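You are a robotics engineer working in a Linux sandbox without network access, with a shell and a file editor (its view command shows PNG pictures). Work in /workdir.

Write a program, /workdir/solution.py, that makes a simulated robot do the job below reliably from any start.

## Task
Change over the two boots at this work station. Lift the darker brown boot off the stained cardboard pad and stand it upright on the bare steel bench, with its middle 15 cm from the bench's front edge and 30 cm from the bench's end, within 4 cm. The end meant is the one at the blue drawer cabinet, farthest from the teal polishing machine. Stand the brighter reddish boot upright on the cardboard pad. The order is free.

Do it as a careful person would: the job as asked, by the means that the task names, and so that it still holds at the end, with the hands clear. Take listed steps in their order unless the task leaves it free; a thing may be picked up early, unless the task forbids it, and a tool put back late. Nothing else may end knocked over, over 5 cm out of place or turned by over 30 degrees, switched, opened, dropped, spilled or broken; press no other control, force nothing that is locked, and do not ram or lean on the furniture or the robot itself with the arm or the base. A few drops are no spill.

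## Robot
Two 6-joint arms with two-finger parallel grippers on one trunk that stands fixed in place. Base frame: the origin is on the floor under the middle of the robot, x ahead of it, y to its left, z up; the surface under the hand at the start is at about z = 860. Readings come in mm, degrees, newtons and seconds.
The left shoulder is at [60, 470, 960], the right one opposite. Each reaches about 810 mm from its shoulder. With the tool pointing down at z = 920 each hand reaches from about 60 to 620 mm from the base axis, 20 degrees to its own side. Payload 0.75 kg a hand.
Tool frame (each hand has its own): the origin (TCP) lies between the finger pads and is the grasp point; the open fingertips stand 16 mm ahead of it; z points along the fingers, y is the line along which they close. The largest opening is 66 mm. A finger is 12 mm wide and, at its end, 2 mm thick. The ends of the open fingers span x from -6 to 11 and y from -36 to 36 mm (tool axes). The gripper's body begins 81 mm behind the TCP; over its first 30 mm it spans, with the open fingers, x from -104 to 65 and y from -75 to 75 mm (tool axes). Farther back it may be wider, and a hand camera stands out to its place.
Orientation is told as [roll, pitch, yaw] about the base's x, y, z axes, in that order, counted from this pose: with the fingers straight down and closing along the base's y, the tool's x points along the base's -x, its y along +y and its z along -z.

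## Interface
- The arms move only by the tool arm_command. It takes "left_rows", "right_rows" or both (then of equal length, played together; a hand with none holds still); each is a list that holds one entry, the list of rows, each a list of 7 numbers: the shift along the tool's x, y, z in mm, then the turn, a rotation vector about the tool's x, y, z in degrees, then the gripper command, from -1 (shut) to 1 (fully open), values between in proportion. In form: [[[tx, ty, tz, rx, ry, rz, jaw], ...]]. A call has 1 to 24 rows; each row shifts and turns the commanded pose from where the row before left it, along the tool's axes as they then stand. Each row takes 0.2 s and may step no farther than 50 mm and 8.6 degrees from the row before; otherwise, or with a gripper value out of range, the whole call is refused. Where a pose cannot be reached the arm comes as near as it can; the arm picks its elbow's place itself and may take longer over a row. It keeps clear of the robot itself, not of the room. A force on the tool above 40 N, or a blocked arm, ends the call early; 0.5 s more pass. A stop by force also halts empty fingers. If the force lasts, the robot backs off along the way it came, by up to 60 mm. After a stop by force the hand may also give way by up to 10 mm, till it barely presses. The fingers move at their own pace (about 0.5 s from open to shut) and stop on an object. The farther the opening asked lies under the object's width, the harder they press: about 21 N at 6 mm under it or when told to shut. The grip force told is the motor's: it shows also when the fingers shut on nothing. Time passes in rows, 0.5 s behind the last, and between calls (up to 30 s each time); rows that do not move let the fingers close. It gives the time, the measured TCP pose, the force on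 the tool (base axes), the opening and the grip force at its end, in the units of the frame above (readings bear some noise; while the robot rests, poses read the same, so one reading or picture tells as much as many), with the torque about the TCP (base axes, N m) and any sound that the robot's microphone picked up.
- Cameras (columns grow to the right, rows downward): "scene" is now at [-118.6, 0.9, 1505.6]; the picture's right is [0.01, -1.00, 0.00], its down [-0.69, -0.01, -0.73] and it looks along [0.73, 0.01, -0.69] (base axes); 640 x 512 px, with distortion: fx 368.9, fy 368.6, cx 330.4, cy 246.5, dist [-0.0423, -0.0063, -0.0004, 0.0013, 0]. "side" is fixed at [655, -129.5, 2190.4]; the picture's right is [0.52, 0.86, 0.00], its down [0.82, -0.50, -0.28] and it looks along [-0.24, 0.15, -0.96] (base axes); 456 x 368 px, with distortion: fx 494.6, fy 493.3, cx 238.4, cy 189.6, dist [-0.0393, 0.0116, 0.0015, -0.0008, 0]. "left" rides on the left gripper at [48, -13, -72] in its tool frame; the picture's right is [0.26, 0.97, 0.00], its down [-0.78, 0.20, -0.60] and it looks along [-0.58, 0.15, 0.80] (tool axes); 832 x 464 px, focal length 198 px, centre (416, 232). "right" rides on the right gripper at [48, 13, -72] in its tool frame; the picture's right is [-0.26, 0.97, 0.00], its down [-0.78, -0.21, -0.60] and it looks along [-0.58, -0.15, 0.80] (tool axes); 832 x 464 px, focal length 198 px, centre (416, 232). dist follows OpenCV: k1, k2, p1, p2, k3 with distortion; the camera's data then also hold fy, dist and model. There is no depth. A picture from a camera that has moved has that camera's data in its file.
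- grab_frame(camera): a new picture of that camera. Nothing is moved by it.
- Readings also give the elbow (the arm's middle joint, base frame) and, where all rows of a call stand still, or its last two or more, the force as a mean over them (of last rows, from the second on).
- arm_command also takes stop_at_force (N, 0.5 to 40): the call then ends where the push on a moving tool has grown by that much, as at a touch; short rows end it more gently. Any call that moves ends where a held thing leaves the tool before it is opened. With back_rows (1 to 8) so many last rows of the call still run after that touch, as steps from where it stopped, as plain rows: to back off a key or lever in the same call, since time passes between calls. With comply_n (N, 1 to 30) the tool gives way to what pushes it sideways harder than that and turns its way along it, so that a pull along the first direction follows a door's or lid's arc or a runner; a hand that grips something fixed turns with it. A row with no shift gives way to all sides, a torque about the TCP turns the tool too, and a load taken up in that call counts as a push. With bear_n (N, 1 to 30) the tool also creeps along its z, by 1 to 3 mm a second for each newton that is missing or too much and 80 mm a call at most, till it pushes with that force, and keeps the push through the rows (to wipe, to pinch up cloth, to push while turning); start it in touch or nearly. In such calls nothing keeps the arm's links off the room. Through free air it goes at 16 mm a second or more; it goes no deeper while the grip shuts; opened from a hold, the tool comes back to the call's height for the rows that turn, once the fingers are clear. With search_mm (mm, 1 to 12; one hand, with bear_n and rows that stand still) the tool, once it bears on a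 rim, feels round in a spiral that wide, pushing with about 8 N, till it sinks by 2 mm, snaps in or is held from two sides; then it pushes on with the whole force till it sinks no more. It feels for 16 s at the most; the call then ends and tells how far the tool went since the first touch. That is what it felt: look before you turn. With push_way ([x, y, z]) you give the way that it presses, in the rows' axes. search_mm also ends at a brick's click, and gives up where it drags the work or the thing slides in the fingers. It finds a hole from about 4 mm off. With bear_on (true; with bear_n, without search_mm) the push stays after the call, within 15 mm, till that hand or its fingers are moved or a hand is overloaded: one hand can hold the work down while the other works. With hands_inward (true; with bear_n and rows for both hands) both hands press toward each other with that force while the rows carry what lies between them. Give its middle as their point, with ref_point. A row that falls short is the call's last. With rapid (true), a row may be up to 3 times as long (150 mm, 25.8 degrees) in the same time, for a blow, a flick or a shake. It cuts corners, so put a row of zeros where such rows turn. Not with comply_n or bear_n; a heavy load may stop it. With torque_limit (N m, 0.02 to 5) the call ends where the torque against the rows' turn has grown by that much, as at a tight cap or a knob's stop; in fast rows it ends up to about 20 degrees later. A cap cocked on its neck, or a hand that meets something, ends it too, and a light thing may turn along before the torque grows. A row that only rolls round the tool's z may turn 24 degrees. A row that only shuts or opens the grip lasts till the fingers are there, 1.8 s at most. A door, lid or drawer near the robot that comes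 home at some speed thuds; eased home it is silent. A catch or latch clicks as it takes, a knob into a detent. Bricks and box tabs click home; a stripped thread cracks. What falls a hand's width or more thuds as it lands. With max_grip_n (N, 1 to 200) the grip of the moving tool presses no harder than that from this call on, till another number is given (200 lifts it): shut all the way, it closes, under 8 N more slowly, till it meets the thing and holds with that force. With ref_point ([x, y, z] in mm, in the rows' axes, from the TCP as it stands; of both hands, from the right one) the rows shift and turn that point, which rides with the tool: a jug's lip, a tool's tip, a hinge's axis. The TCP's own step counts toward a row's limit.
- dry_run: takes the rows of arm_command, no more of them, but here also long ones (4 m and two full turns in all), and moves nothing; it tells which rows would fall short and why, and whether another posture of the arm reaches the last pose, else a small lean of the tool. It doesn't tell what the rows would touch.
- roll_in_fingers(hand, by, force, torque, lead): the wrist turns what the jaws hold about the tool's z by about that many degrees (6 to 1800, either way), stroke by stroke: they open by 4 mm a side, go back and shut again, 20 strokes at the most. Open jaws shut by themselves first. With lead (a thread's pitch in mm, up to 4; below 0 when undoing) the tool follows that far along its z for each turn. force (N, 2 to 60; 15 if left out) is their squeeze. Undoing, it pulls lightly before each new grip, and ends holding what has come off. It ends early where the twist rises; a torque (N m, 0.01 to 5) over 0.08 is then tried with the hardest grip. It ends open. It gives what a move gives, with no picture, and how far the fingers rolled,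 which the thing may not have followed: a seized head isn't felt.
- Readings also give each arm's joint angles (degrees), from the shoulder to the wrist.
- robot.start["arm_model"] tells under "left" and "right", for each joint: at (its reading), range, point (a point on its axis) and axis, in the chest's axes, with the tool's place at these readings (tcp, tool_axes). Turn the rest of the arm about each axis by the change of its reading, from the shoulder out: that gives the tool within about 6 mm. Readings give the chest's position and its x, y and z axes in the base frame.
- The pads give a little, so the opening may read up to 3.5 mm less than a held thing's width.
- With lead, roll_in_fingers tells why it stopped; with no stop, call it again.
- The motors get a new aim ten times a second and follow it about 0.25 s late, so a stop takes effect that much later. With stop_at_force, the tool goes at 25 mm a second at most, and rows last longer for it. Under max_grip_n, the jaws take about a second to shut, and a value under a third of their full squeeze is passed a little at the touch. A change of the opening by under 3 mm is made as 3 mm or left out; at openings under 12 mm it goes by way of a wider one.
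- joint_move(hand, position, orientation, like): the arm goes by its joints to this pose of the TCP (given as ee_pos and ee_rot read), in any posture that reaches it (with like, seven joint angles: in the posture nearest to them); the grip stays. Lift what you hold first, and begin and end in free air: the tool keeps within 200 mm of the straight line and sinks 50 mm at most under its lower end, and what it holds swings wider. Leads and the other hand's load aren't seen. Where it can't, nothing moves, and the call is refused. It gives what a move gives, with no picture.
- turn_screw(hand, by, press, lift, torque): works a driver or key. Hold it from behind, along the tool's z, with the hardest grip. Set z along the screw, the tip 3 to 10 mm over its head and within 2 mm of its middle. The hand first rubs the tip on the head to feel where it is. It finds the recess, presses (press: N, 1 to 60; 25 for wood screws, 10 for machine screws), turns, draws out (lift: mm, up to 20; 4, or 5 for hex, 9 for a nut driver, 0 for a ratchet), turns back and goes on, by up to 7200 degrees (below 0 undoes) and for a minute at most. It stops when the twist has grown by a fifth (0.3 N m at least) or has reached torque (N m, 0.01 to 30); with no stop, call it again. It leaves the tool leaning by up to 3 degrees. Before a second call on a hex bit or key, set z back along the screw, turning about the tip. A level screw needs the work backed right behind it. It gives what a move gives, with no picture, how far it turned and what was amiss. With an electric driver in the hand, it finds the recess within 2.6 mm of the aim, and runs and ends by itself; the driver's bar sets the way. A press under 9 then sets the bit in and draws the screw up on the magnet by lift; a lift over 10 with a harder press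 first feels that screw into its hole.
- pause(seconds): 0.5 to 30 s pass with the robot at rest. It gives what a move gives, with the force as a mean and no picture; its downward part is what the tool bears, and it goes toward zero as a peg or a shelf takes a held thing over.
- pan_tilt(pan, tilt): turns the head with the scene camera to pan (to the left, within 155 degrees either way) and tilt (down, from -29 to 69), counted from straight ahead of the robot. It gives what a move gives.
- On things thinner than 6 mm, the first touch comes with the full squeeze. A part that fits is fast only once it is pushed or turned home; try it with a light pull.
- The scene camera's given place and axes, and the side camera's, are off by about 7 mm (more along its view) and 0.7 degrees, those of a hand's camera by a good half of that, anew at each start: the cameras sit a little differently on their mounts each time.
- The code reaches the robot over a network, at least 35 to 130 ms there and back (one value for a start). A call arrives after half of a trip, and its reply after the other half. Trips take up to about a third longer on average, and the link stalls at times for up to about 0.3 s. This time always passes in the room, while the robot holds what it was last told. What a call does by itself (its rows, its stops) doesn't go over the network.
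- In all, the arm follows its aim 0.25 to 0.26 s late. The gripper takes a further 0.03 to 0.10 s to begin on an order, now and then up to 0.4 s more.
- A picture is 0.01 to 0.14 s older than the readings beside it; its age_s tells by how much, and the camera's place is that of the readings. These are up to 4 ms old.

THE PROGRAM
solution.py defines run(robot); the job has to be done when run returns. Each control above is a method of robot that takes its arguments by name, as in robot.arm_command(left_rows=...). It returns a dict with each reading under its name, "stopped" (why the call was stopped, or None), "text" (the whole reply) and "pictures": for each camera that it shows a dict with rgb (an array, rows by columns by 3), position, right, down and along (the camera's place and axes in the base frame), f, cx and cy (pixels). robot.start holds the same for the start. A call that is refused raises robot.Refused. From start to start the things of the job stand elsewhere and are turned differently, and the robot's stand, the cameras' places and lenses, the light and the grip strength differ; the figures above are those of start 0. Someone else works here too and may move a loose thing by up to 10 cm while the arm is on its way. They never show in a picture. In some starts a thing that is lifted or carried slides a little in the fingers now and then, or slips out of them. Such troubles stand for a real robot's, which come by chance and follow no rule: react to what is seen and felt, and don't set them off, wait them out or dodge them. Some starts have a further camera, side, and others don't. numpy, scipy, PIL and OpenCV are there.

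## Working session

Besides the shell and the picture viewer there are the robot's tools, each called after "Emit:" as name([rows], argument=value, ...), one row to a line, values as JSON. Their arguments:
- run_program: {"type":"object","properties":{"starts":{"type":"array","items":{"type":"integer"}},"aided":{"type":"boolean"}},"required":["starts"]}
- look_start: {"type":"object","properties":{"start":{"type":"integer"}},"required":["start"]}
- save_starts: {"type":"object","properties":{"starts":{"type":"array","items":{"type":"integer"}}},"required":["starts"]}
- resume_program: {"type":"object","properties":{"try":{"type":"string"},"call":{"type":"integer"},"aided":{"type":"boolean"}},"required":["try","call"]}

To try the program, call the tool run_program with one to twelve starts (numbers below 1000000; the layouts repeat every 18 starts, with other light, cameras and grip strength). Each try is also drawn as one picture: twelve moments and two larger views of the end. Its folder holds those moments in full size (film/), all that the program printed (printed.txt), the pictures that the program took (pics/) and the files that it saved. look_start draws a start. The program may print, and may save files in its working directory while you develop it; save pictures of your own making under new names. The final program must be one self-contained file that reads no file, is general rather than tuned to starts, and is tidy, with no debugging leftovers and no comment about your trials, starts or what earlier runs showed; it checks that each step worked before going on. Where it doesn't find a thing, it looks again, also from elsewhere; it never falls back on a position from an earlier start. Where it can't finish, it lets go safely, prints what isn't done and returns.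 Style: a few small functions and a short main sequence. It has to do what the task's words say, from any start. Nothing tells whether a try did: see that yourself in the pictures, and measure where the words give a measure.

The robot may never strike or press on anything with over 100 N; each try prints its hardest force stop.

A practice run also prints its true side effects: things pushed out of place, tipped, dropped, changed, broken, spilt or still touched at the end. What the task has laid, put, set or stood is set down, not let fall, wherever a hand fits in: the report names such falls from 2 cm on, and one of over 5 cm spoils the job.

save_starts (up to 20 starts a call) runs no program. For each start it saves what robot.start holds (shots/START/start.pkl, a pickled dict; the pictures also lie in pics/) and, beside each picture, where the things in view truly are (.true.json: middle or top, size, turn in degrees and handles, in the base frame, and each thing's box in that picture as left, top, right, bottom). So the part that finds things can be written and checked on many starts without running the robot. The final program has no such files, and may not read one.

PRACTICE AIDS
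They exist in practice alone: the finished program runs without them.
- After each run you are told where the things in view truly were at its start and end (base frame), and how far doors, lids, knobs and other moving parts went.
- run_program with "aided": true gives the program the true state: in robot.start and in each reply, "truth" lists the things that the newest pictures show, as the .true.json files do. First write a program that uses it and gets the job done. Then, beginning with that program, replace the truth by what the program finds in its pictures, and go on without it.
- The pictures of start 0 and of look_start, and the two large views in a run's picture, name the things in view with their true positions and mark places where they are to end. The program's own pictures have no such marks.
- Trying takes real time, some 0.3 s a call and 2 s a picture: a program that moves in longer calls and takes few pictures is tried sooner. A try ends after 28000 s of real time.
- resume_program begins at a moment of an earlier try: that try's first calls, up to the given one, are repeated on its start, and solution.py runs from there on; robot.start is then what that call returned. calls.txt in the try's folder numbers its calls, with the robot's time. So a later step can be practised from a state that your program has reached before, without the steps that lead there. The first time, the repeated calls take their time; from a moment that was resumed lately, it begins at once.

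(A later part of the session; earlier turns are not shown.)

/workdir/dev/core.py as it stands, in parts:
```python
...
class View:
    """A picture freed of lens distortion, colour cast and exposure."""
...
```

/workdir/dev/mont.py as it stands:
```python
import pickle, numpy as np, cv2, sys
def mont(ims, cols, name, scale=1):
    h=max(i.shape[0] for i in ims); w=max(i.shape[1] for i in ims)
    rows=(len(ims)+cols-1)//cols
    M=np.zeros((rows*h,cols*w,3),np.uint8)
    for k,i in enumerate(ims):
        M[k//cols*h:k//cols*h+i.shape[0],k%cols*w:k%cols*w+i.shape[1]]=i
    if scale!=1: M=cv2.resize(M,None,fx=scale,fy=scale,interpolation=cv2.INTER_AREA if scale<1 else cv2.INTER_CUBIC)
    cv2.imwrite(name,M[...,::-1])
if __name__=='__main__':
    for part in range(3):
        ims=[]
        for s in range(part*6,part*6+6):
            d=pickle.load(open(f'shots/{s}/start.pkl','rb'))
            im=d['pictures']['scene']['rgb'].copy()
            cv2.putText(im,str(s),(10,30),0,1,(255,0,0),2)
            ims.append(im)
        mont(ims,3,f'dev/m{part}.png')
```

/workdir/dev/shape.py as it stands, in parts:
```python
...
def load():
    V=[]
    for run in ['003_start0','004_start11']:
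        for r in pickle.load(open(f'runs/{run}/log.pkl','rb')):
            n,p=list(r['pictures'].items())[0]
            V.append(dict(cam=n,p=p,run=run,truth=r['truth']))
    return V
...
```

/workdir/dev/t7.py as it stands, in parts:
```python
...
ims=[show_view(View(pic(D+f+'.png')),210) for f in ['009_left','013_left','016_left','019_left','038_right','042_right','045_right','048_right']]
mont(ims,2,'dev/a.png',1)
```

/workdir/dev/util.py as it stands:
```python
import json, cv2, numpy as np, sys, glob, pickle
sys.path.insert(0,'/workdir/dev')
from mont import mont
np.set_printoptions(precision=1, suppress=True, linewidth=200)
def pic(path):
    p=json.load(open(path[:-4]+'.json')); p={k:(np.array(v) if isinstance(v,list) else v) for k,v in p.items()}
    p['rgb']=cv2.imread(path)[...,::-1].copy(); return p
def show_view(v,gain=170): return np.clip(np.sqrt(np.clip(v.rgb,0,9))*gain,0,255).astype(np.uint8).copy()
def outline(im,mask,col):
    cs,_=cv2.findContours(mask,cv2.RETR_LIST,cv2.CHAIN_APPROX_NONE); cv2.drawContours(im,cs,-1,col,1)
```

Emit:
run_program(starts=[18,19,20,21,22,23,24,25,26], aided=true)

```text
start 18: the program ran to its end; ended at 23 s after 24 calls; force stops 0; side effects: boot work l was dragged, not carried; picture: runs/009_start18/film.png
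truly, at the start (base frame, mm): dark right boot middle [579.0, 179.0, 962.0], turned 90.0 degrees; reddish left boot middle [348.0, 249.0, 959.0], turned -91.0 degrees; stained cardboard pad middle [590.0, 230.0, 862.0], turned 90.0 degrees
truly, at the end (base frame, mm): dark right boot middle [579.0, 179.0, 962.0], turned 90.0 degrees; finishing bench top top [642.0, 750.0, 860.0], turned -90.0 degrees; reddish left boot middle [379.0, 177.0, 959.0], turned -93.0 degrees; stained cardboard pad middle [590.0, 230.0, 862.0], turned 90.0 degrees
survey [('dark', [579.0, 179.0], 90.0), ('redd', [379.0, 177.0], -93.0), ('stai', [590.0, 230.0], 90.0)]
   darkV err [  1.   -0.9 -14.5] [1.8 0.3 0.1] span 544
darkV [('dark', [579.0, 179.0], 90.0), ('redd', [379.0, 177.0], -93.0), ('stai', [590.0, 230.0], 90.0)]
   darkN err [-2.1 -2.3 -0.4] [ 0.4  0.5 -0.2] span 585
darkN [('dark', [579.0, 179.0], 90.0), ('redd', [379.0, 177.0], -93.0), ('stai', [590.0, 230.0], 90.0)]
   reddV err [-1.6  2.1  8.4] [ 0.2 -0.6  0.3] span 454
reddV [('dark', [579.0, 179.0], 90.0), ('redd', [379.0, 177.0], -93.0), ('stai', [590.0, 230.0], 90.0)]
   reddN err [-2.1 -0.7 -0.7] [-0.1  0.2  0. ] span 446
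reddN [('dark', [579.0, 179.0], 90.0), ('redd', [379.0, 177.0], -93.0), ('stai', [590.0, 230.0], 90.0)]
end [('dark', [579.0, 179.0], 90.0), ('redd', [379.0, 177.0], -93.0), ('stai', [590.0, 230.0], 90.0)]

start 19: the program ran to its end; ended at 25 s after 24 calls; force stops 0; side effects: none; picture: runs/009_start19/film.png
truly, at the start (base frame, mm): dark right boot middle [629.0, 179.0, 962.0], turned 90.0 degrees; reddish left boot middle [405.0, 247.0, 959.0], turned 90.0 degrees; stained cardboard pad middle [640.0, 230.0, 862.0], turned 90.0 degrees
truly, at the end (base frame, mm): dark right boot middle [629.0, 179.0, 962.0], turned 90.0 degrees; reddish left boot middle [405.0, 247.0, 959.0], turned 90.0 degrees; stained cardboard pad middle [640.0, 230.0, 862.0], turned 90.0 degrees
survey [('dark', [629.0, 179.0], 90.0), ('redd', [405.0, 247.0], 90.0), ('stai', [640.0, 230.0], 90.0)]
   darkV err [ -0.4  -0.5 -11.9] [ 1.7  0.1 -0.1] span 515
darkV [('dark', [629.0, 179.0], 90.0), ('redd', [405.0, 247.0], 90.0), ('stai', [640.0, 230.0], 90.0)]
   darkN err [-0.5 -3.5 -1.4] [ 0.4  0.4 -0.3] span 585
darkN [('dark', [629.0, 179.0], 90.0), ('redd', [405.0, 247.0], 90.0), ('stai', [640.0, 230.0], 90.0)]
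   reddV err [-0.9 -0.4  4.9] [ 0.1 -1.1  0.2] span 470
reddV [('dark', [629.0, 179.0], 90.0), ('redd', [405.0, 247.0], 90.0), ('stai', [640.0, 230.0], 90.0)]
   reddN err [-4.7  2.4 -4.8] [0.4 1.1 0.3] span 469
reddN [('dark', [629.0, 179.0], 90.0), ('redd', [405.0, 247.0], 90.0), ('stai', [640.0, 230.0], 90.0)]
end [('dark', [629.0, 179.0], 90.0), ('redd', [405.0, 247.0], 90.0), ('stai', [640.0, 230.0], 90.0)]

start 20: the program ran to its end; ended at 24 s after 24 calls; force stops 0; side effects: none; picture: runs/009_start20/film.png
truly, at the start (base frame, mm): dark right boot middle [579.0, 129.0, 962.0], turned 90.0 degrees; finishing bench top top [642.0, 700.0, 860.0], turned -90.0 degrees; reddish left boot middle [384.0, 253.0, 959.0], turned 102.0 degrees; stained cardboard pad middle [590.0, 180.0, 862.0], turned 90.0 degrees
truly, at the end (base frame, mm): dark right boot middle [579.0, 129.0, 962.0], turned 90.0 degrees; reddish left boot middle [384.0, 253.0, 959.0], turned 102.0 degrees; stained cardboard pad middle [590.0, 180.0, 862.0], turned 90.0 degrees
survey [('dark', [579.0, 129.0], 90.0), ('redd', [384.0, 253.0], 102.0), ('stai', [590.0, 180.0], 90.0)]
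   darkV err [  4.   -0.4 -10.5] [ 1.6 -0.2  0.1] span 577
darkV [('dark', [579.0, 129.0], 90.0), ('redd', [384.0, 253.0], 102.0), ('stai', [590.0, 180.0], 90.0)]
   darkN err [-21.1  -2.5   5. ] [ 0.7  0.1 -0.1] span 606
darkN [('dark', [579.0, 129.0], 90.0), ('redd', [384.0, 253.0], 102.0), ('stai', [590.0, 180.0], 90.0)]
   reddV err [0.  1.5 6.3] [-0.5 -1.1 -0.5] span 480
reddV [('dark', [579.0, 129.0], 90.0), ('redd', [384.0, 253.0], 102.0), ('stai', [590.0, 180.0], 90.0)]
   reddN err [-3.1  1.  -0.2] [-0.2  0.2  0.3] span 473
reddN [('dark', [579.0, 129.0], 90.0), ('redd', [384.0, 253.0], 102.0), ('stai', [590.0, 180.0], 90.0)]
end [('dark', [579.0, 129.0], 90.0), ('redd', [384.0, 253.0], 102.0), ('stai', [590.0, 180.0], 90.0)]

start 21: the program ran to its end; ended at 24 s after 23 calls; force stops 0; side effects: boot work l was dragged, not carried; picture: runs/009_start21/film.png
truly, at the start (base frame, mm): dark right boot middle [579.0, 129.0, 962.0], turned 90.0 degrees; reddish left boot middle [373.0, 189.0, 959.0], turned 94.0 degrees; stained cardboard pad middle [590.0, 180.0, 862.0], turned 90.0 degrees
truly, at the end (base frame, mm): dark right boot middle [579.0, 129.0, 962.0], turned 90.0 degrees; reddish left boot middle [419.0, 239.0, 959.0], turned 95.0 degrees; stained cardboard pad middle [590.0, 180.0, 862.0], turned 90.0 degrees
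survey [('dark', [579.0, 129.0], 90.0), ('redd', [419.0, 239.0], 95.0), ('stai', [590.0, 180.0], 90.0)]
   darkV err [ 5.6 -4.3 -8.2] [ 1.7 -0.1  0.2] span 583
darkV [('dark', [579.0, 129.0], 90.0), ('redd', [419.0, 239.0], 95.0), ('stai', [590.0, 180.0], 90.0)]
   darkN err [-17.4  -2.6  -4.9] [0.9 0.7 0.1] span 605
darkN [('dark', [579.0, 129.0], 90.0), ('redd', [419.0, 239.0], 95.0), ('stai', [590.0, 180.0], 90.0)]
   reddV err [-0.8  0.5  6.8] [-0.6 -1.4  0. ] span 488
reddV [('dark', [579.0, 129.0], 90.0), ('redd', [419.0, 239.0], 95.0), ('stai', [590.0, 180.0], 90.0)]
   reddN err [-4.5  1.2 -2.6] [0.4 0.8 0.4] span 490
reddN [('dark', [579.0, 129.0], 90.0), ('redd', [419.0, 239.0], 95.0), ('stai', [590.0, 180.0], 90.0)]
end [('dark', [579.0, 129.0], 90.0), ('redd', [419.0, 239.0], 95.0), ('stai', [590.0, 180.0], 90.0)]

start 22: the program ran to its end; ended at 25 s after 24 calls; force stops 0; side effects: boot work l was dragged, not carried; picture: runs/009_start22/film.png
truly, at the start (base frame, mm): dark right boot middle [629.0, 179.0, 962.0], turned 90.0 degrees; reddish left boot middle [406.0, 232.0, 959.0], turned 97.0 degrees; stained cardboard pad middle [640.0, 230.0, 862.0], turned 90.0 degrees
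truly, at the end (base frame, mm): dark right boot middle [629.0, 179.0, 962.0], turned 90.0 degrees; reddish left boot middle [412.0, 179.0, 959.0], turned 97.0 degrees; stained cardboard pad middle [640.0, 230.0, 862.0], turned 90.0 degrees
survey [('dark', [629.0, 179.0], 90.0), ('redd', [412.0, 179.0], 97.0), ('stai', [640.0, 230.0], 90.0)]
   darkV err [  0.3  -2.1 -11.9] [ 1.7 -0.1 -0.1] span 516
darkV [('dark', [629.0, 179.0], 90.0), ('redd', [412.0, 179.0], 97.0), ('stai', [640.0, 230.0], 90.0)]
   darkN err [ 0.6 -2.2 -0.9] [ 0.3  0.4 -0. ] span 585
darkN [('dark', [629.0, 179.0], 90.0), ('redd', [412.0, 179.0], 97.0), ('stai', [640.0, 230.0], 90.0)]
   reddV err [-0.9  0.3 -3.7] [ 0.8 -0.5  0. ] span 524
reddV [('dark', [629.0, 179.0], 90.0), ('redd', [412.0, 179.0], 97.0), ('stai', [640.0, 230.0], 90.0)]
   reddN err [-3.5  0.7  2.2] [-0.4  0.6  0.6] span 528
reddN [('dark', [629.0, 179.0], 90.0), ('redd', [412.0, 179.0], 97.0), ('stai', [640.0, 230.0], 90.0)]
end [('dark', [629.0, 179.0], 90.0), ('redd', [412.0, 179.0], 97.0), ('stai', [640.0, 230.0], 90.0)]

start 23: the program ran to its end; ended at 22 s after 23 calls; force stops 0; side effects: none; picture: runs/009_start23/film.png
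truly, at the start (base frame, mm): dark right boot middle [579.0, 129.0, 962.0], turned 90.0 degrees; reddish left boot middle [416.0, 234.0, 959.0], turned 92.0 degrees; stained cardboard pad middle [590.0, 180.0, 862.0], turned 90.0 degrees
truly, at the end (base frame, mm): dark right boot middle [579.0, 129.0, 962.0], turned 90.0 degrees; reddish left boot middle [416.0, 234.0, 959.0], turned 92.0 degrees; stained cardboard pad middle [590.0, 180.0, 862.0], turned 90.0 degrees
survey [('dark', [579.0, 129.0], 90.0), ('redd', [416.0, 234.0], 92.0), ('stai', [590.0, 180.0], 90.0)]
   darkV err [  2.   -0.2 -11. ] [ 1.8 -0.2  0.2] span 576
darkV [('dark', [579.0, 129.0], 90.0), ('redd', [416.0, 234.0], 92.0), ('stai', [590.0, 180.0], 90.0)]
   darkN err [-20.4  -1.9   3.3] [ 0.8  0.4 -0.5] span 605
darkN [('dark', [579.0, 129.0], 90.0), ('redd', [416.0, 234.0], 92.0), ('stai', [590.0, 180.0], 90.0)]
   reddV err [0.2 1.5 5.1] [-1.  -1.1 -0.3] span 483
reddV [('dark', [579.0, 129.0], 90.0), ('redd', [416.0, 234.0], 92.0), ('stai', [590.0, 180.0], 90.0)]
   reddN err [-5.6  2.4 -4.7] [1.  1.  0.2] span 485
reddN [('dark', [579.0, 129.0], 90.0), ('redd', [416.0, 234.0], 92.0), ('stai', [590.0, 180.0], 90.0)]
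end [('dark', [579.0, 129.0], 90.0), ('redd', [416.0, 234.0], 92.0), ('stai', [590.0, 180.0], 90.0)]

start 24: the program ran to its end; ended at 23 s after 23 calls; force stops 0; side effects: none; picture: runs/009_start24/film.png
truly, at the start (base frame, mm): dark right boot middle [579.0, 179.0, 962.0], turned 90.0 degrees; reddish left boot middle [372.0, 278.0, 959.0], turned 78.0 degrees; stained cardboard pad middle [590.0, 230.0, 862.0], turned 90.0 degrees
truly, at the end (base frame, mm): dark right boot middle [579.0, 179.0, 962.0], turned 90.0 degrees; finishing bench top top [642.0, 750.0, 860.0], turned -90.0 degrees; reddish left boot middle [372.0, 278.0, 959.0], turned 78.0 degrees; stained cardboard pad middle [590.0, 230.0, 862.0], turned 90.0 degrees
survey [('dark', [579.0, 179.0], 90.0), ('redd', [372.0, 278.0], 78.0), ('stai', [590.0, 230.0], 90.0)]
   darkV err [ -1.5  -3.8 -11.9] [ 1.5 -0.1 -0. ] span 544
darkV [('dark', [579.0, 179.0], 90.0), ('redd', [372.0, 278.0], 78.0), ('stai', [590.0, 230.0], 90.0)]
   darkN err [-5.2 -0.8  0.1] [ 0.3  0.7 -0. ] span 583
darkN [('dark', [579.0, 179.0], 90.0), ('redd', [372.0, 278.0], 78.0), ('stai', [590.0, 230.0], 90.0)]
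   reddV err [-2.2  0.5  8.4] [-0.7 -1.5  0.5] span 423
reddV [('dark', [579.0, 179.0], 90.0), ('redd', [372.0, 278.0], 78.0), ('stai', [590.0, 230.0], 90.0)]
   reddN err [-4.2  2.3 -5.5] [0.7 1.2 0.1] span 421
reddN [('dark', [579.0, 179.0], 90.0), ('redd', [372.0, 278.0], 78.0), ('stai', [590.0, 230.0], 90.0)]
end [('dark', [579.0, 179.0], 90.0), ('redd', [372.0, 278.0], 78.0), ('stai', [590.0, 230.0], 90.0)]

start 25: the program ran to its end; ended at 22 s after 23 calls; force stops 0; side effects: none; picture: runs/009_start25/film.png
truly, at the start (base frame, mm): dark right boot middle [629.0, 179.0, 962.0], turned 90.0 degrees; reddish left boot middle [407.0, 282.0, 959.0], turned 103.0 degrees; stained cardboard pad middle [640.0, 230.0, 862.0], turned 90.0 degrees
truly, at the end (base frame, mm): dark right boot middle [629.0, 179.0, 962.0], turned 90.0 degrees; reddish left boot middle [407.0, 282.0, 959.0], turned 103.0 degrees; stained cardboard pad middle [640.0, 230.0, 862.0], turned 90.0 degrees
survey [('dark', [629.0, 179.0], 90.0), ('redd', [407.0, 282.0], 103.0), ('stai', [640.0, 230.0], 90.0)]
   darkV err [ 1.6 -0.3 -9.3] [ 1.3 -0.2  0.1] span 516
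darkV [('dark', [629.0, 179.0], 90.0), ('redd', [407.0, 282.0], 103.0), ('stai', [640.0, 230.0], 90.0)]
   darkN err [-2.1 -4.5  0.2] [ 0.3  0.1 -0.1] span 584
darkN [('dark', [629.0, 179.0], 90.0), ('redd', [407.0, 282.0], 103.0), ('stai', [640.0, 230.0], 90.0)]
   reddV err [-0.4 -0.3  4.6] [-0.6 -1.1  0.3] span 475
reddV [('dark', [629.0, 179.0], 90.0), ('redd', [407.0, 282.0], 103.0), ('stai', [640.0, 230.0], 90.0)]
   reddN err [-4.7  2.2 -2. ] [0.3 1.  0.2] span 470
reddN [('dark', [629.0, 179.0], 90.0), ('redd', [407.0, 282.0], 103.0), ('stai', [640.0, 230.0], 90.0)]
end [('dark', [629.0, 179.0], 90.0), ('redd', [407.0, 282.0], 103.0), ('stai', [640.0, 230.0], 90.0)]

start 26: the program ran to its end; ended at 25 s after 24 calls; force stops 0; side effects: none; picture: runs/009_start26/film.png
truly, at the start (base frame, mm): dark right boot middle [579.0, 129.0, 962.0], turned 90.0 degrees; finishing bench top top [642.0, 700.0, 860.0], turned -90.0 degrees; reddish left boot middle [376.0, 186.0, 959.0], turned 94.0 degrees; stained cardboard pad middle [590.0, 180.0, 862.0], turned 90.0 degrees
truly, at the end (base frame, mm): dark right boot middle [579.0, 129.0, 962.0], turned 90.0 degrees; reddish left boot middle [376.0, 186.0, 959.0], turned 94.0 degrees; stained cardboard pad middle [590.0, 180.0, 862.0], turned 90.0 degrees
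survey [('dark', [579.0, 129.0], 90.0), ('redd', [376.0, 186.0], 94.0), ('stai', [590.0, 180.0], 90.0)]
   darkV err [  2.9   0.2 -11.2] [ 1.7 -0.4  0.2] span 576
darkV [('dark', [579.0, 129.0], 90.0), ('redd', [376.0, 186.0], 94.0), ('stai', [590.0, 180.0], 90.0)]
   darkN err [-24.7  -2.4   8.9] [ 0.4 -0.1 -0.1] span 604
darkN [('dark', [579.0, 129.0], 90.0), ('redd', [376.0, 186.0], 94.0), ('stai', [590.0, 180.0], 90.0)]
   reddV err [-1.3  0.3  6.1] [-0.  -1.2  0. ] span 505
reddV [('dark', [579.0, 129.0], 90.0), ('redd', [376.0, 186.0], 94.0), ('stai', [590.0, 180.0], 90.0)]
   reddN err [-2.9  2.4 -0.3] [-0.1  0.3  0.1] span 499
reddN [('dark', [579.0, 129.0], 90.0), ('redd', [376.0, 186.0], 94.0), ('stai', [590.0, 180.0], 90.0)]
end [('dark', [579.0, 129.0], 90.0), ('redd', [376.0, 186.0], 94.0), ('stai', [590.0, 180.0], 90.0)]
```

View /workdir/runs/009_start21/film.png

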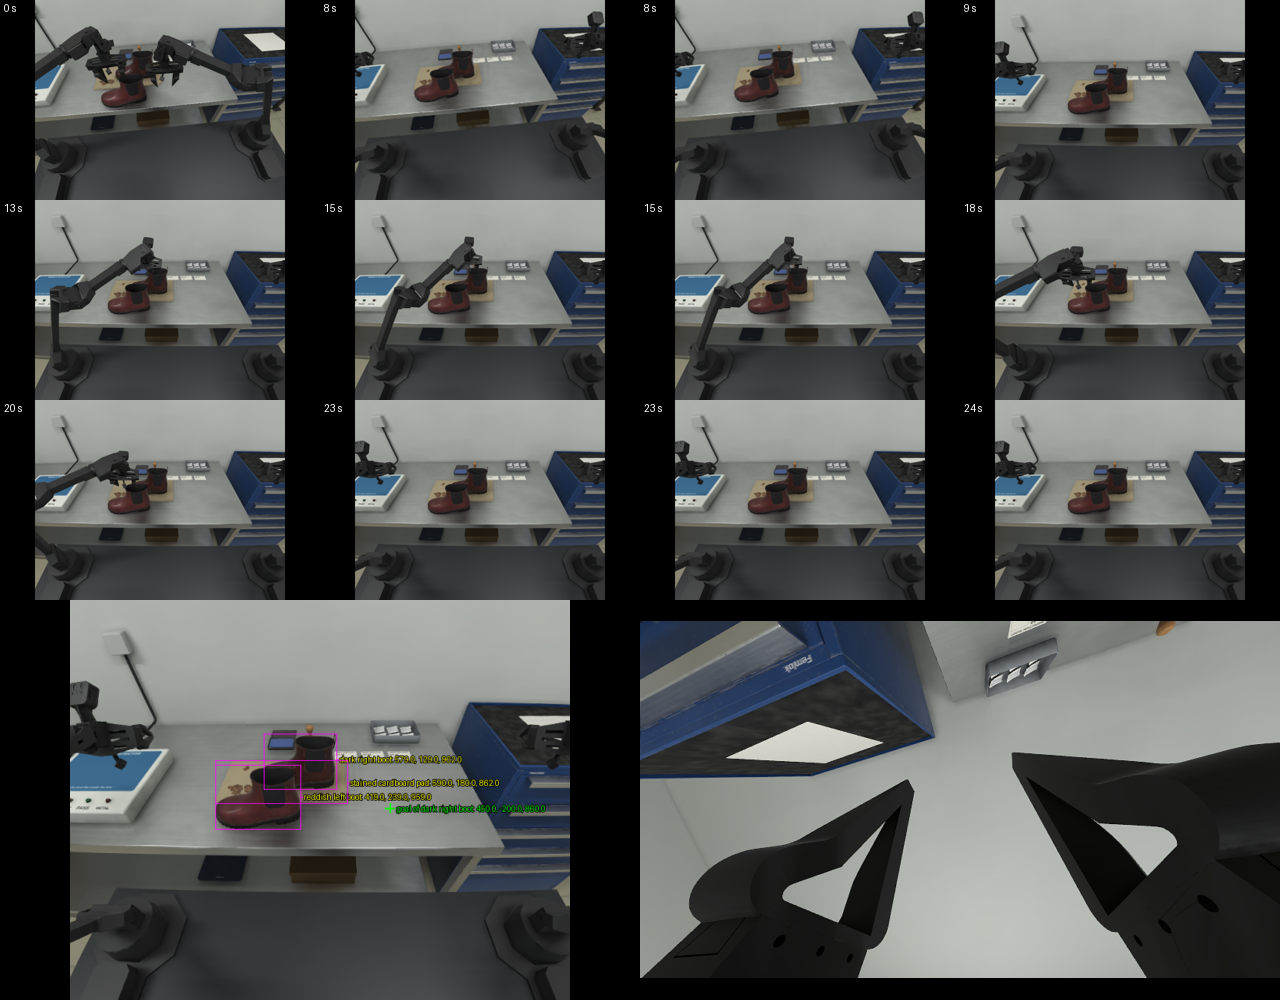

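```bash
cd /workdir; cat runs/009_start21/calls.txt; ls runs/009_start21 runs/009_start21/film
```

```text
1 3.1 s arm_command
2 4.1 s arm_command
3 7.9 s arm_command
4 8.0 s grab_frame
5 8.1 s grab_frame
6 9.3 s pan_tilt
7 9.4 s grab_frame
8 12.7 s arm_command
9 12.8 s grab_frame
10 12.9 s grab_frame
11 14.5 s arm_command
12 14.6 s grab_frame
13 14.7 s grab_frame
14 16.1 s arm_command
15 18.0 s arm_command
16 18.1 s grab_frame
17 18.2 s grab_frame
18 19.4 s arm_command
19 19.5 s grab_frame
20 19.6 s grab_frame
21 20.8 s arm_command
22 23.4 s arm_command
23 23.5 s grab_frame
runs/009_start21:
calls.txt
film
film.png
log.pkl
pics
printed.txt
solution.py

runs/009_start21/film:
00_0s.png
01_8s.png
02_8s.png
03_9s.png
04_13s.png
05_15s.png
06_15s.png
07_18s.png
08_20s.png
09_23s.png
10_23s.png
11_24s.png
```

```bash
cd /workdir && python3 -c "
import pickle
for s in range(38):
    d=pickle.load(open(f'shots/{s}/start.pkl','rb')); print(s,d['left_ee_pos'],d['left_ee_rot'],d['right_ee_pos'],d['right_ee_rot'],d['head pan, tilt'],d['chest position'])
"
```

```text
0 [351.5, 227.2, 1069.5] [0.5, 0.5, -0.1] [282.7, -64.8, 1069.1] [-0.7, 0.4, 0.1] [0.6, 43.4] [0.1, 0.2, 960.0]
1 [353.8, 223.6, 1069.7] [0.5, 0.5, 0.0] [278.3, -79.6, 1069.4] [-0.5, 0.3, 0.1] [-2.1, 49.7] [-0.1, 0.2, 959.9]
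2 [357.3, 218.1, 1069.8] [0.4, 0.5, 0.0] [277.7, -83.6, 1090.4] [-0.4, 0.2, 0.1] [-1.1, 35.6] [0.1, 0.0, 960.1]
3 [371.9, 259.0, 1069.9] [0.4, 0.6, 0.0] [285.0, -55.1, 1067.9] [-0.8, 0.4, 0.1] [-5.4, 42.4] [-0.0, 0.0, 960.1]
4 [282.1, 215.1, 1139.6] [0.5, 0.3, -0.1] [288.8, -28.3, 1068.5] [-0.7, 0.3, 0.1] [1.9, 39.8] [0.1, -0.1, 959.9]
5 [285.4, 755.8, 1056.6] [-1.7, 1.4, 0.0] [286.2, -46.2, 1068.9] [-0.7, 0.2, 0.0] [-0.6, 32.8] [0.1, -0.1, 959.9]
6 [352.5, 226.1, 1070.6] [0.4, 0.4, -0.1] [289.9, -14.2, 1067.6] [-0.8, 0.4, 0.0] [3.3, 40.2] [0.1, -0.0, 959.8]
7 [333.8, 252.3, 1070.3] [0.4, 0.4, 0.0] [287.3, -39.9, 1068.8] [-0.7, 0.4, 0.0] [0.0, 37.5] [-0.1, -0.1, 960.1]
8 [294.6, 197.7, 1133.0] [0.5, 0.3, 0.0] [278.9, -80.2, 1068.8] [-0.7, 0.3, 0.0] [-3.9, 44.4] [0.1, 0.0, 960.2]
9 [343.1, 239.1, 1070.3] [0.3, 0.5, -0.1] [281.1, -72.2, 1069.4] [-0.7, 0.3, 0.1] [-7.3, 43.5] [0.1, -0.0, 960.0]
10 [416.1, 331.6, 1070.1] [0.3, 0.6, -0.1] [286.7, -42.1, 1068.5] [-0.6, 0.4, 0.1] [-0.9, 51.9] [-0.1, -0.1, 960.0]
11 [371.9, 286.7, 1093.2] [0.3, 0.5, 0.0] [285.4, -50.9, 1068.4] [-0.8, 0.3, 0.1] [-3.6, 48.7] [0.0, -0.1, 960.2]
12 [379.2, 319.6, 1070.5] [0.2, 0.5, 0.0] [288.1, -34.0, 1068.3] [-0.6, 0.3, 0.1] [2.8, 48.5] [0.1, 0.1, 960.0]
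13 [309.3, 173.5, 1070.0] [0.5, 0.4, 0.0] [280.1, -75.2, 1068.2] [-0.8, 0.4, 0.0] [-3.7, 46.8] [-0.1, -0.2, 960.0]
14 [307.8, 175.6, 1070.5] [0.5, 0.3, -0.1] [271.7, -101.4, 1069.1] [-0.6, 0.4, 0.0] [-2.1, 51.7] [-0.2, 0.0, 960.0]
15 [292.4, 200.8, 1131.7] [0.4, 0.2, 0.0] [273.0, -97.9, 1069.6] [-0.5, 0.3, 0.0] [-1.2, 43.7] [0.1, -0.1, 959.9]
16 [295.0, 195.6, 1134.8] [0.4, 0.5, -0.1] [281.0, -71.8, 1108.4] [-0.5, 0.4, 0.2] [-1.2, 50.5] [0.0, -0.1, 959.9]
17 [304.6, 181.4, 1070.3] [0.5, 0.3, 0.0] [274.1, -95.1, 1105.4] [-0.6, 0.3, 0.0] [-4.9, 47.3] [0.0, 0.2, 960.1]
18 [420.5, 329.4, 1069.2] [0.2, 0.8, -0.1] [286.7, -42.8, 1068.9] [-0.7, 0.3, 0.1] [-0.7, 48.7] [0.0, -0.1, 959.8]
19 [343.4, 239.3, 1070.2] [0.4, 0.4, -0.1] [284.9, -52.3, 1068.9] [-0.7, 0.4, 0.1] [-0.8, 35.1] [0.1, 0.1, 960.0]
20 [356.7, 219.0, 1069.7] [0.3, 0.5, 0.0] [283.6, -58.0, 1069.2] [-0.6, 0.2, 0.1] [3.3, 39.1] [-0.1, -0.1, 960.1]
21 [305.0, 180.5, 1103.9] [0.4, 0.3, 0.1] [286.0, -48.7, 1067.7] [-0.8, 0.4, 0.1] [-6.6, 51.9] [-0.0, -0.0, 960.0]
22 [357.3, 218.6, 1070.0] [0.5, 0.5, 0.0] [281.3, -71.1, 1069.1] [-0.6, 0.3, 0.1] [-2.2, 51.6] [-0.2, 0.2, 960.0]
23 [300.4, 188.9, 1105.9] [0.5, 0.4, 0.0] [275.5, -91.8, 1069.2] [-0.6, 0.3, 0.2] [-3.4, 44.3] [0.0, 0.0, 959.9]
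24 [309.0, 282.4, 1163.8] [0.2, 0.3, 0.0] [287.7, -35.6, 1067.9] [-0.7, 0.4, 0.1] [1.8, 51.2] [-0.0, 0.1, 960.1]
25 [298.0, 192.1, 1137.6] [0.5, 0.3, 0.0] [282.6, -64.8, 1069.3] [-0.6, 0.3, 0.1] [-0.2, 38.6] [0.1, -0.0, 959.9]
26 [315.0, 162.1, 1070.0] [0.5, 0.4, -0.1] [281.7, -70.3, 1093.7] [-0.5, 0.3, 0.1] [-3.8, 44.7] [0.1, -0.0, 960.1]
27 [298.2, 191.4, 1139.9] [0.4, 0.4, 0.0] [283.4, -62.9, 1068.9] [-0.7, 0.3, 0.0] [-5.7, 42.0] [0.0, 0.1, 960.1]
28 [261.9, 774.4, 1091.4] [-1.7, 1.1, 0.1] [283.3, -60.4, 1068.9] [-0.6, 0.3, 0.1] [-3.7, 46.4] [-0.1, 0.1, 960.0]
29 [313.7, 165.8, 1106.7] [0.5, 0.4, 0.0] [282.9, -62.6, 1068.8] [-0.7, 0.2, 0.1] [-4.1, 41.5] [0.0, 0.0, 959.7]
30 [387.4, 342.9, 1070.4] [0.1, 0.5, -0.1] [285.1, -51.8, 1068.8] [-0.6, 0.3, 0.1] [-0.3, 38.8] [-0.0, -0.1, 960.0]
31 [311.4, 169.9, 1096.5] [0.5, 0.4, 0.0] [274.4, -93.9, 1068.4] [-0.7, 0.4, 0.2] [3.6, 50.1] [0.1, 0.0, 960.0]
32 [315.4, 162.0, 1099.3] [0.5, 0.3, -0.1] [280.9, -71.8, 1069.1] [-0.7, 0.4, 0.1] [0.4, 48.0] [-0.0, -0.1, 960.1]
33 [348.5, 232.6, 1070.5] [0.4, 0.3, -0.1] [283.4, -61.2, 1068.9] [-0.6, 0.4, 0.1] [-5.5, 46.5] [-0.0, 0.0, 960.1]
34 [351.1, 227.4, 1070.0] [0.2, 0.5, -0.2] [282.9, -63.4, 1069.2] [-0.6, 0.3, 0.1] [0.8, 37.0] [-0.1, -0.1, 960.1]
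35 [315.2, 162.3, 1070.1] [0.5, 0.3, 0.1] [272.3, -100.2, 1069.2] [-0.6, 0.4, 0.1] [-9.4, 50.4] [0.1, -0.0, 960.0]
36 [287.6, 207.3, 1117.4] [0.5, 0.4, 0.0] [282.7, -63.1, 1069.3] [-0.6, 0.3, 0.0] [5.6, 41.1] [-0.0, -0.0, 960.0]
37 [326.8, 261.8, 1114.1] [0.4, 0.5, 0.0] [283.2, -60.1, 1068.9] [-0.6, 0.3, 0.1] [1.4, 41.4] [-0.0, -0.1, 960.1]
```

Emit:
run_program(starts=[27,28,29,30,31,32,33,34,35], aided=true)

```text
start 27: the program ran to its end; ended at 23 s after 23 calls; force stops 0; side effects: boot work l was dragged, not carried; picture: runs/010_start27/film.png
truly, at the start (base frame, mm): dark right boot middle [579.0, 129.0, 962.0], turned 90.0 degrees; reddish left boot middle [366.0, 185.0, 959.0], turned 110.0 degrees; stained cardboard pad middle [590.0, 180.0, 862.0], turned 90.0 degrees
truly, at the end (base frame, mm): dark right boot middle [579.0, 129.0, 962.0], turned 90.0 degrees; reddish left boot middle [396.0, 154.0, 959.0], turned 107.0 degrees; stained cardboard pad middle [590.0, 180.0, 862.0], turned 90.0 degrees
survey [('dark', [579.0, 129.0], 90.0), ('redd', [366.0, 185.0], 110.0), ('stai', [590.0, 180.0], 90.0)]
   darkV err [  0.   -0.1 -11.6] [ 1.7 -0.3  0.3] span 575
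darkV [('dark', [579.0, 129.0], 90.0), ('redd', [396.0, 154.0], 107.0), ('stai', [590.0, 180.0], 90.0)]
   darkN err [-21.6  -2.7   2.3] [ 0.7  0.7 -0.2] span 606
darkN [('dark', [579.0, 129.0], 90.0), ('redd', [396.0, 154.0], 107.0), ('stai', [590.0, 180.0], 90.0)]
   reddV err [ 1.7 -0.8  0.9] [ 0.1 -0.7 -0.1] span 561
reddV [('dark', [579.0, 129.0], 90.0), ('redd', [396.0, 154.0], 107.0), ('stai', [590.0, 180.0], 90.0)]
   reddN err [-5.5  1.4  2.6] [0.1 0.4 0.1] span 552
reddN [('dark', [579.0, 129.0], 90.0), ('redd', [396.0, 154.0], 107.0), ('stai', [590.0, 180.0], 90.0)]
end [('dark', [579.0, 129.0], 90.0), ('redd', [396.0, 154.0], 107.0), ('stai', [590.0, 180.0], 90.0)]

start 28: the program ran to its end; ended at 23 s after 24 calls; force stops 0; side effects: none; picture: runs/010_start28/film.png
truly, at the start (base frame, mm): dark right boot middle [579.0, 179.0, 962.0], turned 90.0 degrees; reddish left boot middle [396.0, 249.0, 959.0], turned 88.0 degrees; stained cardboard pad middle [590.0, 230.0, 862.0], turned 90.0 degrees
truly, at the end (base frame, mm): dark right boot middle [579.0, 179.0, 962.0], turned 90.0 degrees; finishing bench top top [642.0, 750.0, 860.0], turned -90.0 degrees; reddish left boot middle [396.0, 249.0, 959.0], turned 88.0 degrees; stained cardboard pad middle [590.0, 230.0, 862.0], turned 90.0 degrees
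survey [('dark', [579.0, 179.0], 90.0), ('redd', [396.0, 249.0], 88.0), ('stai', [590.0, 230.0], 90.0)]
   darkV err [ -3.3  -5.4 -15.7] [ 2.2  0.2 -0.3] span 543
darkV [('dark', [579.0, 179.0], 90.0), ('redd', [396.0, 249.0], 88.0), ('stai', [590.0, 230.0], 90.0)]
   darkN err [-0.5  0.2 -3.9] [0.1 0.4 0.2] span 583
darkN [('dark', [579.0, 179.0], 90.0), ('redd', [396.0, 249.0], 88.0), ('stai', [590.0, 230.0], 90.0)]
   reddV err [-2.3 -1.4  5.3] [-0.3 -1.2  0.1] span 461
reddV [('dark', [579.0, 179.0], 90.0), ('redd', [396.0, 249.0], 88.0), ('stai', [590.0, 230.0], 90.0)]
   reddN err [-4.3  4.  -8.1] [0.7 1.3 0.1] span 458
reddN [('dark', [579.0, 179.0], 90.0), ('redd', [396.0, 249.0], 88.0), ('stai', [590.0, 230.0], 90.0)]
end [('dark', [579.0, 179.0], 90.0), ('redd', [396.0, 249.0], 88.0), ('stai', [590.0, 230.0], 90.0)]

start 29: the program ran to its end; ended at 24 s after 23 calls; force stops 0; side effects: boot work l was dragged, not carried; picture: runs/010_start29/film.png
truly, at the start (base frame, mm): dark right boot middle [579.0, 129.0, 962.0], turned 90.0 degrees; reddish left boot middle [415.0, 240.0, 959.0], turned 91.0 degrees; stained cardboard pad middle [590.0, 180.0, 862.0], turned 90.0 degrees
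truly, at the end (base frame, mm): dark right boot middle [579.0, 129.0, 962.0], turned 90.0 degrees; reddish left boot middle [407.0, 333.0, 959.0], turned 89.0 degrees; stained cardboard pad middle [590.0, 180.0, 862.0], turned 90.0 degrees
survey [('dark', [579.0, 129.0], 90.0), ('redd', [407.0, 333.0], 89.0), ('stai', [590.0, 180.0], 90.0)]
   darkV err [  2.9   1.1 -12.3] [ 1.7 -0.  -0. ] span 575
darkV [('dark', [579.0, 129.0], 90.0), ('redd', [407.0, 333.0], 89.0), ('stai', [590.0, 180.0], 90.0)]
   darkN err [-21.5  -4.    2.1] [ 0.8  0.3 -0.2] span 606
darkN [('dark', [579.0, 129.0], 90.0), ('redd', [407.0, 333.0], 89.0), ('stai', [590.0, 180.0], 90.0)]
   reddV err [-3.5  0.4  5.1] [-1.2 -1.3 -0.1] span 424
reddV [('dark', [579.0, 129.0], 90.0), ('redd', [407.0, 333.0], 89.0), ('stai', [590.0, 180.0], 90.0)]
   reddN err [-3.5  3.5 -7.5] [0.9 1.4 0.3] span 426
reddN [('dark', [579.0, 129.0], 90.0), ('redd', [407.0, 333.0], 89.0), ('stai', [590.0, 180.0], 90.0)]
end [('dark', [579.0, 129.0], 90.0), ('redd', [407.0, 333.0], 89.0), ('stai', [590.0, 180.0], 90.0)]

start 30: the program ran to its end; ended at 25 s after 24 calls; force stops 0; side effects: none; picture: runs/010_start30/film.png
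truly, at the start (base frame, mm): dark right boot middle [579.0, 179.0, 962.0], turned 90.0 degrees; reddish left boot middle [389.0, 264.0, 959.0], turned 76.0 degrees; stained cardboard pad middle [590.0, 230.0, 862.0], turned 90.0 degrees
truly, at the end (base frame, mm): dark right boot middle [579.0, 179.0, 962.0], turned 90.0 degrees; finishing bench top top [642.0, 750.0, 860.0], turned -90.0 degrees; reddish left boot middle [389.0, 264.0, 959.0], turned 76.0 degrees; stained cardboard pad middle [590.0, 230.0, 862.0], turned 90.0 degrees
survey [('dark', [579.0, 179.0], 90.0), ('redd', [389.0, 264.0], 76.0), ('stai', [590.0, 230.0], 90.0)]
   darkV err [  0.8  -0.7 -10.7] [ 1.7 -0.2 -0. ] span 544
darkV [('dark', [579.0, 179.0], 90.0), ('redd', [389.0, 264.0], 76.0), ('stai', [590.0, 230.0], 90.0)]
   darkN err [-2.8 -0.7 -0.2] [ 0.2  0.4 -0.3] span 583
darkN [('dark', [579.0, 179.0], 90.0), ('redd', [389.0, 264.0], 76.0), ('stai', [590.0, 230.0], 90.0)]
   reddV err [-2.8  0.8  5.6] [-1.  -0.8  0.5] span 431
reddV [('dark', [579.0, 179.0], 90.0), ('redd', [389.0, 264.0], 76.0), ('stai', [590.0, 230.0], 90.0)]
   reddN err [-6.9  2.2 -5.8] [ 0.8  1.1 -0.2] span 433
reddN [('dark', [579.0, 179.0], 90.0), ('redd', [389.0, 264.0], 76.0), ('stai', [590.0, 230.0], 90.0)]
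end [('dark', [579.0, 179.0], 90.0), ('redd', [389.0, 264.0], 76.0), ('stai', [590.0, 230.0], 90.0)]

start 31: the program ran to its end; ended at 24 s after 24 calls; force stops 0; side effects: boot work l was dragged, not carried; picture: runs/010_start31/film.png
truly, at the start (base frame, mm): dark right boot middle [579.0, 129.0, 962.0], turned 90.0 degrees; reddish left boot middle [375.0, 225.0, 959.0], turned 102.0 degrees; stained cardboard pad middle [590.0, 180.0, 862.0], turned 90.0 degrees
truly, at the end (base frame, mm): dark right boot middle [579.0, 129.0, 962.0], turned 90.0 degrees; reddish left boot middle [395.0, 165.0, 959.0], turned 102.0 degrees; stained cardboard pad middle [590.0, 180.0, 862.0], turned 90.0 degrees
survey [('dark', [579.0, 129.0], 90.0), ('redd', [395.0, 165.0], 102.0), ('stai', [590.0, 180.0], 90.0)]
   darkV err [ 2.8 -1.4 -6.8] [ 1.5 -0.2  0.1] span 579
darkV [('dark', [579.0, 129.0], 90.0), ('redd', [395.0, 165.0], 102.0), ('stai', [590.0, 180.0], 90.0)]
   darkN err [-17.4  -0.7   3.9] [ 0.3  0.2 -0.2] span 606
darkN [('dark', [579.0, 129.0], 90.0), ('redd', [395.0, 165.0], 102.0), ('stai', [590.0, 180.0], 90.0)]
   reddV err [ 1.4 -1.7  3.3] [ 0.  -0.8  0.2] span 544
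reddV [('dark', [579.0, 129.0], 90.0), ('redd', [395.0, 165.0], 102.0), ('stai', [590.0, 180.0], 90.0)]
   reddN err [-3.7  2.9  3. ] [-0.3  0.3  0.3] span 535
reddN [('dark', [579.0, 129.0], 90.0), ('redd', [395.0, 165.0], 102.0), ('stai', [590.0, 180.0], 90.0)]
end [('dark', [579.0, 129.0], 90.0), ('redd', [395.0, 165.0], 102.0), ('stai', [590.0, 180.0], 90.0)]

start 32: the program ran to its end; ended at 24 s after 24 calls; force stops 0; side effects: none; picture: runs/010_start32/film.png
truly, at the start (base frame, mm): dark right boot middle [579.0, 129.0, 962.0], turned 90.0 degrees; reddish left boot middle [389.0, 197.0, 959.0], turned 80.0 degrees; stained cardboard pad middle [590.0, 180.0, 862.0], turned 90.0 degrees
truly, at the end (base frame, mm): dark right boot middle [579.0, 129.0, 962.0], turned 90.0 degrees; finishing bench top top [642.0, 700.0, 860.0], turned -90.0 degrees; reddish left boot middle [389.0, 197.0, 959.0], turned 80.0 degrees; stained cardboard pad middle [590.0, 180.0, 862.0], turned 90.0 degrees
survey [('dark', [579.0, 129.0], 90.0), ('redd', [389.0, 197.0], 80.0), ('stai', [590.0, 180.0], 90.0)]
   darkV err [  2.8   0.7 -10. ] [ 1.4 -0.3  0.1] span 576
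darkV [('dark', [579.0, 129.0], 90.0), ('redd', [389.0, 197.0], 80.0), ('stai', [590.0, 180.0], 90.0)]
   darkN err [-22.9  -3.1   7.3] [ 0.5  0.  -0.1] span 606
darkN [('dark', [579.0, 129.0], 90.0), ('redd', [389.0, 197.0], 80.0), ('stai', [590.0, 180.0], 90.0)]
   reddV err [-0.8  0.1  5.5] [-0.7 -1.3  0.2] span 473
reddV [('dark', [579.0, 129.0], 90.0), ('redd', [389.0, 197.0], 80.0), ('stai', [590.0, 180.0], 90.0)]
   reddN err [-5.   2.6 -4.5] [0.8 0.8 0.2] span 477
reddN [('dark', [579.0, 129.0], 90.0), ('redd', [389.0, 197.0], 80.0), ('stai', [590.0, 180.0], 90.0)]
end [('dark', [579.0, 129.0], 90.0), ('redd', [389.0, 197.0], 80.0), ('stai', [590.0, 180.0], 90.0)]

start 33: the program ran to its end; ended at 23 s after 24 calls; force stops 0; side effects: none; picture: runs/010_start33/film.png
truly, at the start (base frame, mm): dark right boot middle [579.0, 129.0, 962.0], turned 90.0 degrees; reddish left boot middle [374.0, 220.0, 959.0], turned 99.0 degrees; stained cardboard pad middle [590.0, 180.0, 862.0], turned 90.0 degrees
truly, at the end (base frame, mm): dark right boot middle [579.0, 129.0, 962.0], turned 90.0 degrees; reddish left boot middle [374.0, 220.0, 959.0], turned 99.0 degrees; stained cardboard pad middle [590.0, 180.0, 862.0], turned 90.0 degrees
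survey [('dark', [579.0, 129.0], 90.0), ('redd', [374.0, 220.0], 99.0), ('stai', [590.0, 180.0], 90.0)]
   darkV err [  2.1   0.3 -12.5] [ 1.7 -0.5  0.4] span 575
darkV [('dark', [579.0, 129.0], 90.0), ('redd', [374.0, 220.0], 99.0), ('stai', [590.0, 180.0], 90.0)]
   darkN err [-19.9  -1.8   8.4] [-0.1 -0.3 -0.3] span 605
darkN [('dark', [579.0, 129.0], 90.0), ('redd', [374.0, 220.0], 99.0), ('stai', [590.0, 180.0], 90.0)]
   reddV err [-1.4 -0.7  4.7] [-0.1 -1.2  0. ] span 492
reddV [('dark', [579.0, 129.0], 90.0), ('redd', [374.0, 220.0], 99.0), ('stai', [590.0, 180.0], 90.0)]
   reddN err [-4.8  3.   0.6] [-0.3  0.5  0.1] span 483
reddN [('dark', [579.0, 129.0], 90.0), ('redd', [374.0, 220.0], 99.0), ('stai', [590.0, 180.0], 90.0)]
end [('dark', [579.0, 129.0], 90.0), ('redd', [374.0, 220.0], 99.0), ('stai', [590.0, 180.0], 90.0)]

start 34: the program ran to its end; ended at 23 s after 24 calls; force stops 0; side effects: none; picture: runs/010_start34/film.png
truly, at the start (base frame, mm): dark right boot middle [579.0, 179.0, 962.0], turned 90.0 degrees; finishing bench top top [642.0, 750.0, 860.0], turned -90.0 degrees; reddish left boot middle [364.0, 239.0, 959.0], turned 82.0 degrees; stained cardboard pad middle [590.0, 230.0, 862.0], turned 90.0 degrees
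truly, at the end (base frame, mm): dark right boot middle [579.0, 179.0, 962.0], turned 90.0 degrees; finishing bench top top [642.0, 750.0, 860.0], turned -90.0 degrees; reddish left boot middle [364.0, 239.0, 959.0], turned 82.0 degrees; stained cardboard pad middle [590.0, 230.0, 862.0], turned 90.0 degrees
survey [('dark', [579.0, 179.0], 90.0), ('redd', [364.0, 239.0], 82.0), ('stai', [590.0, 230.0], 90.0)]
   darkV err [  0.9   1.  -10.6] [ 1.3 -0.1  0.2] span 543
darkV [('dark', [579.0, 179.0], 90.0), ('redd', [364.0, 239.0], 82.0), ('stai', [590.0, 230.0], 90.0)]
   darkN err [-1.7 -5.1 -0.2] [0.4 0.4 0.1] span 587
darkN [('dark', [579.0, 179.0], 90.0), ('redd', [364.0, 239.0], 82.0), ('stai', [590.0, 230.0], 90.0)]
   reddV err [-1.4 -0.2  6.9] [-0.5 -1.1  0.1] span 446
reddV [('dark', [579.0, 179.0], 90.0), ('redd', [364.0, 239.0], 82.0), ('stai', [590.0, 230.0], 90.0)]
   reddN err [-5.7  2.  -7.7] [ 1.3  1.3 -0. ] span 443
reddN [('dark', [579.0, 179.0], 90.0), ('redd', [364.0, 239.0], 82.0), ('stai', [590.0, 230.0], 90.0)]
end [('dark', [579.0, 179.0], 90.0), ('redd', [364.0, 239.0], 82.0), ('stai', [590.0, 230.0], 90.0)]

start 35: the program ran to its end; ended at 23 s after 24 calls; force stops 0; side effects: boot work l was dragged, not carried; picture: runs/010_start35/film.png
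truly, at the start (base frame, mm): dark right boot middle [579.0, 129.0, 962.0], turned 90.0 degrees; reddish left boot middle [412.0, 191.0, 959.0], turned 91.0 degrees; stained cardboard pad middle [590.0, 180.0, 862.0], turned 90.0 degrees
truly, at the end (base frame, mm): dark right boot middle [579.0, 129.0, 962.0], turned 90.0 degrees; reddish left boot middle [400.0, 269.0, 959.0], turned 91.0 degrees; stained cardboard pad middle [590.0, 180.0, 862.0], turned 90.0 degrees
survey [('dark', [579.0, 129.0], 90.0), ('redd', [400.0, 269.0], 91.0), ('stai', [590.0, 180.0], 90.0)]
   darkV err [  3.    0.2 -10.9] [ 1.5 -0.   0.2] span 577
darkV [('dark', [579.0, 129.0], 90.0), ('redd', [400.0, 269.0], 91.0), ('stai', [590.0, 180.0], 90.0)]
   darkN err [-20.7  -1.4   6.7] [ 0.5 -0.1  0.1] span 606
darkN [('dark', [579.0, 129.0], 90.0), ('redd', [400.0, 269.0], 91.0), ('stai', [590.0, 180.0], 90.0)]
   reddV err [-0.2  2.   6.7] [-0.9 -1.  -0.1] span 457
reddV [('dark', [579.0, 129.0], 90.0), ('redd', [400.0, 269.0], 91.0), ('stai', [590.0, 180.0], 90.0)]
   reddN err [-5.   1.6 -5.4] [0.8 1.  0.5] span 456
reddN [('dark', [579.0, 129.0], 90.0), ('redd', [400.0, 269.0], 91.0), ('stai', [590.0, 180.0], 90.0)]
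end [('dark', [579.0, 129.0], 90.0), ('redd', [400.0, 269.0], 91.0), ('stai', [590.0, 180.0], 90.0)]
```

```bash
cd /workdir && cat >> dev/util.py <<'E'
def logs(pattern='runs/0[01][09]_start*/log.pkl'):
    out={}
    for f in sorted(glob.glob(pattern),key=lambda f:int(f.split('start')[1].split('/')[0])):
        out[int(f.split('start')[1].split('/')[0])]=pickle.load(open(f,'rb'))
    return out
def tru(truth): return {t['name'][:4]:t for t in truth if 'centre' in t}
E
cat > dev/t8.py <<'E'
from util import *; from core import *
ims=[]
for s,L in logs().items():
    p=[l for l in L if l[0]=='survey'][0][1]; v=View(p)
    im=np.clip(v.rgb[130:370,110:370]**.8*200,0,255).astype(np.uint8).copy(); cv2.putText(im,str(s),(5,20),0,.6,(255,0,0),2); ims.append(im)
mont(ims,6,'dev/a.png',1.2)
E
python3 dev/t8.py
```

```text
(no output)
```

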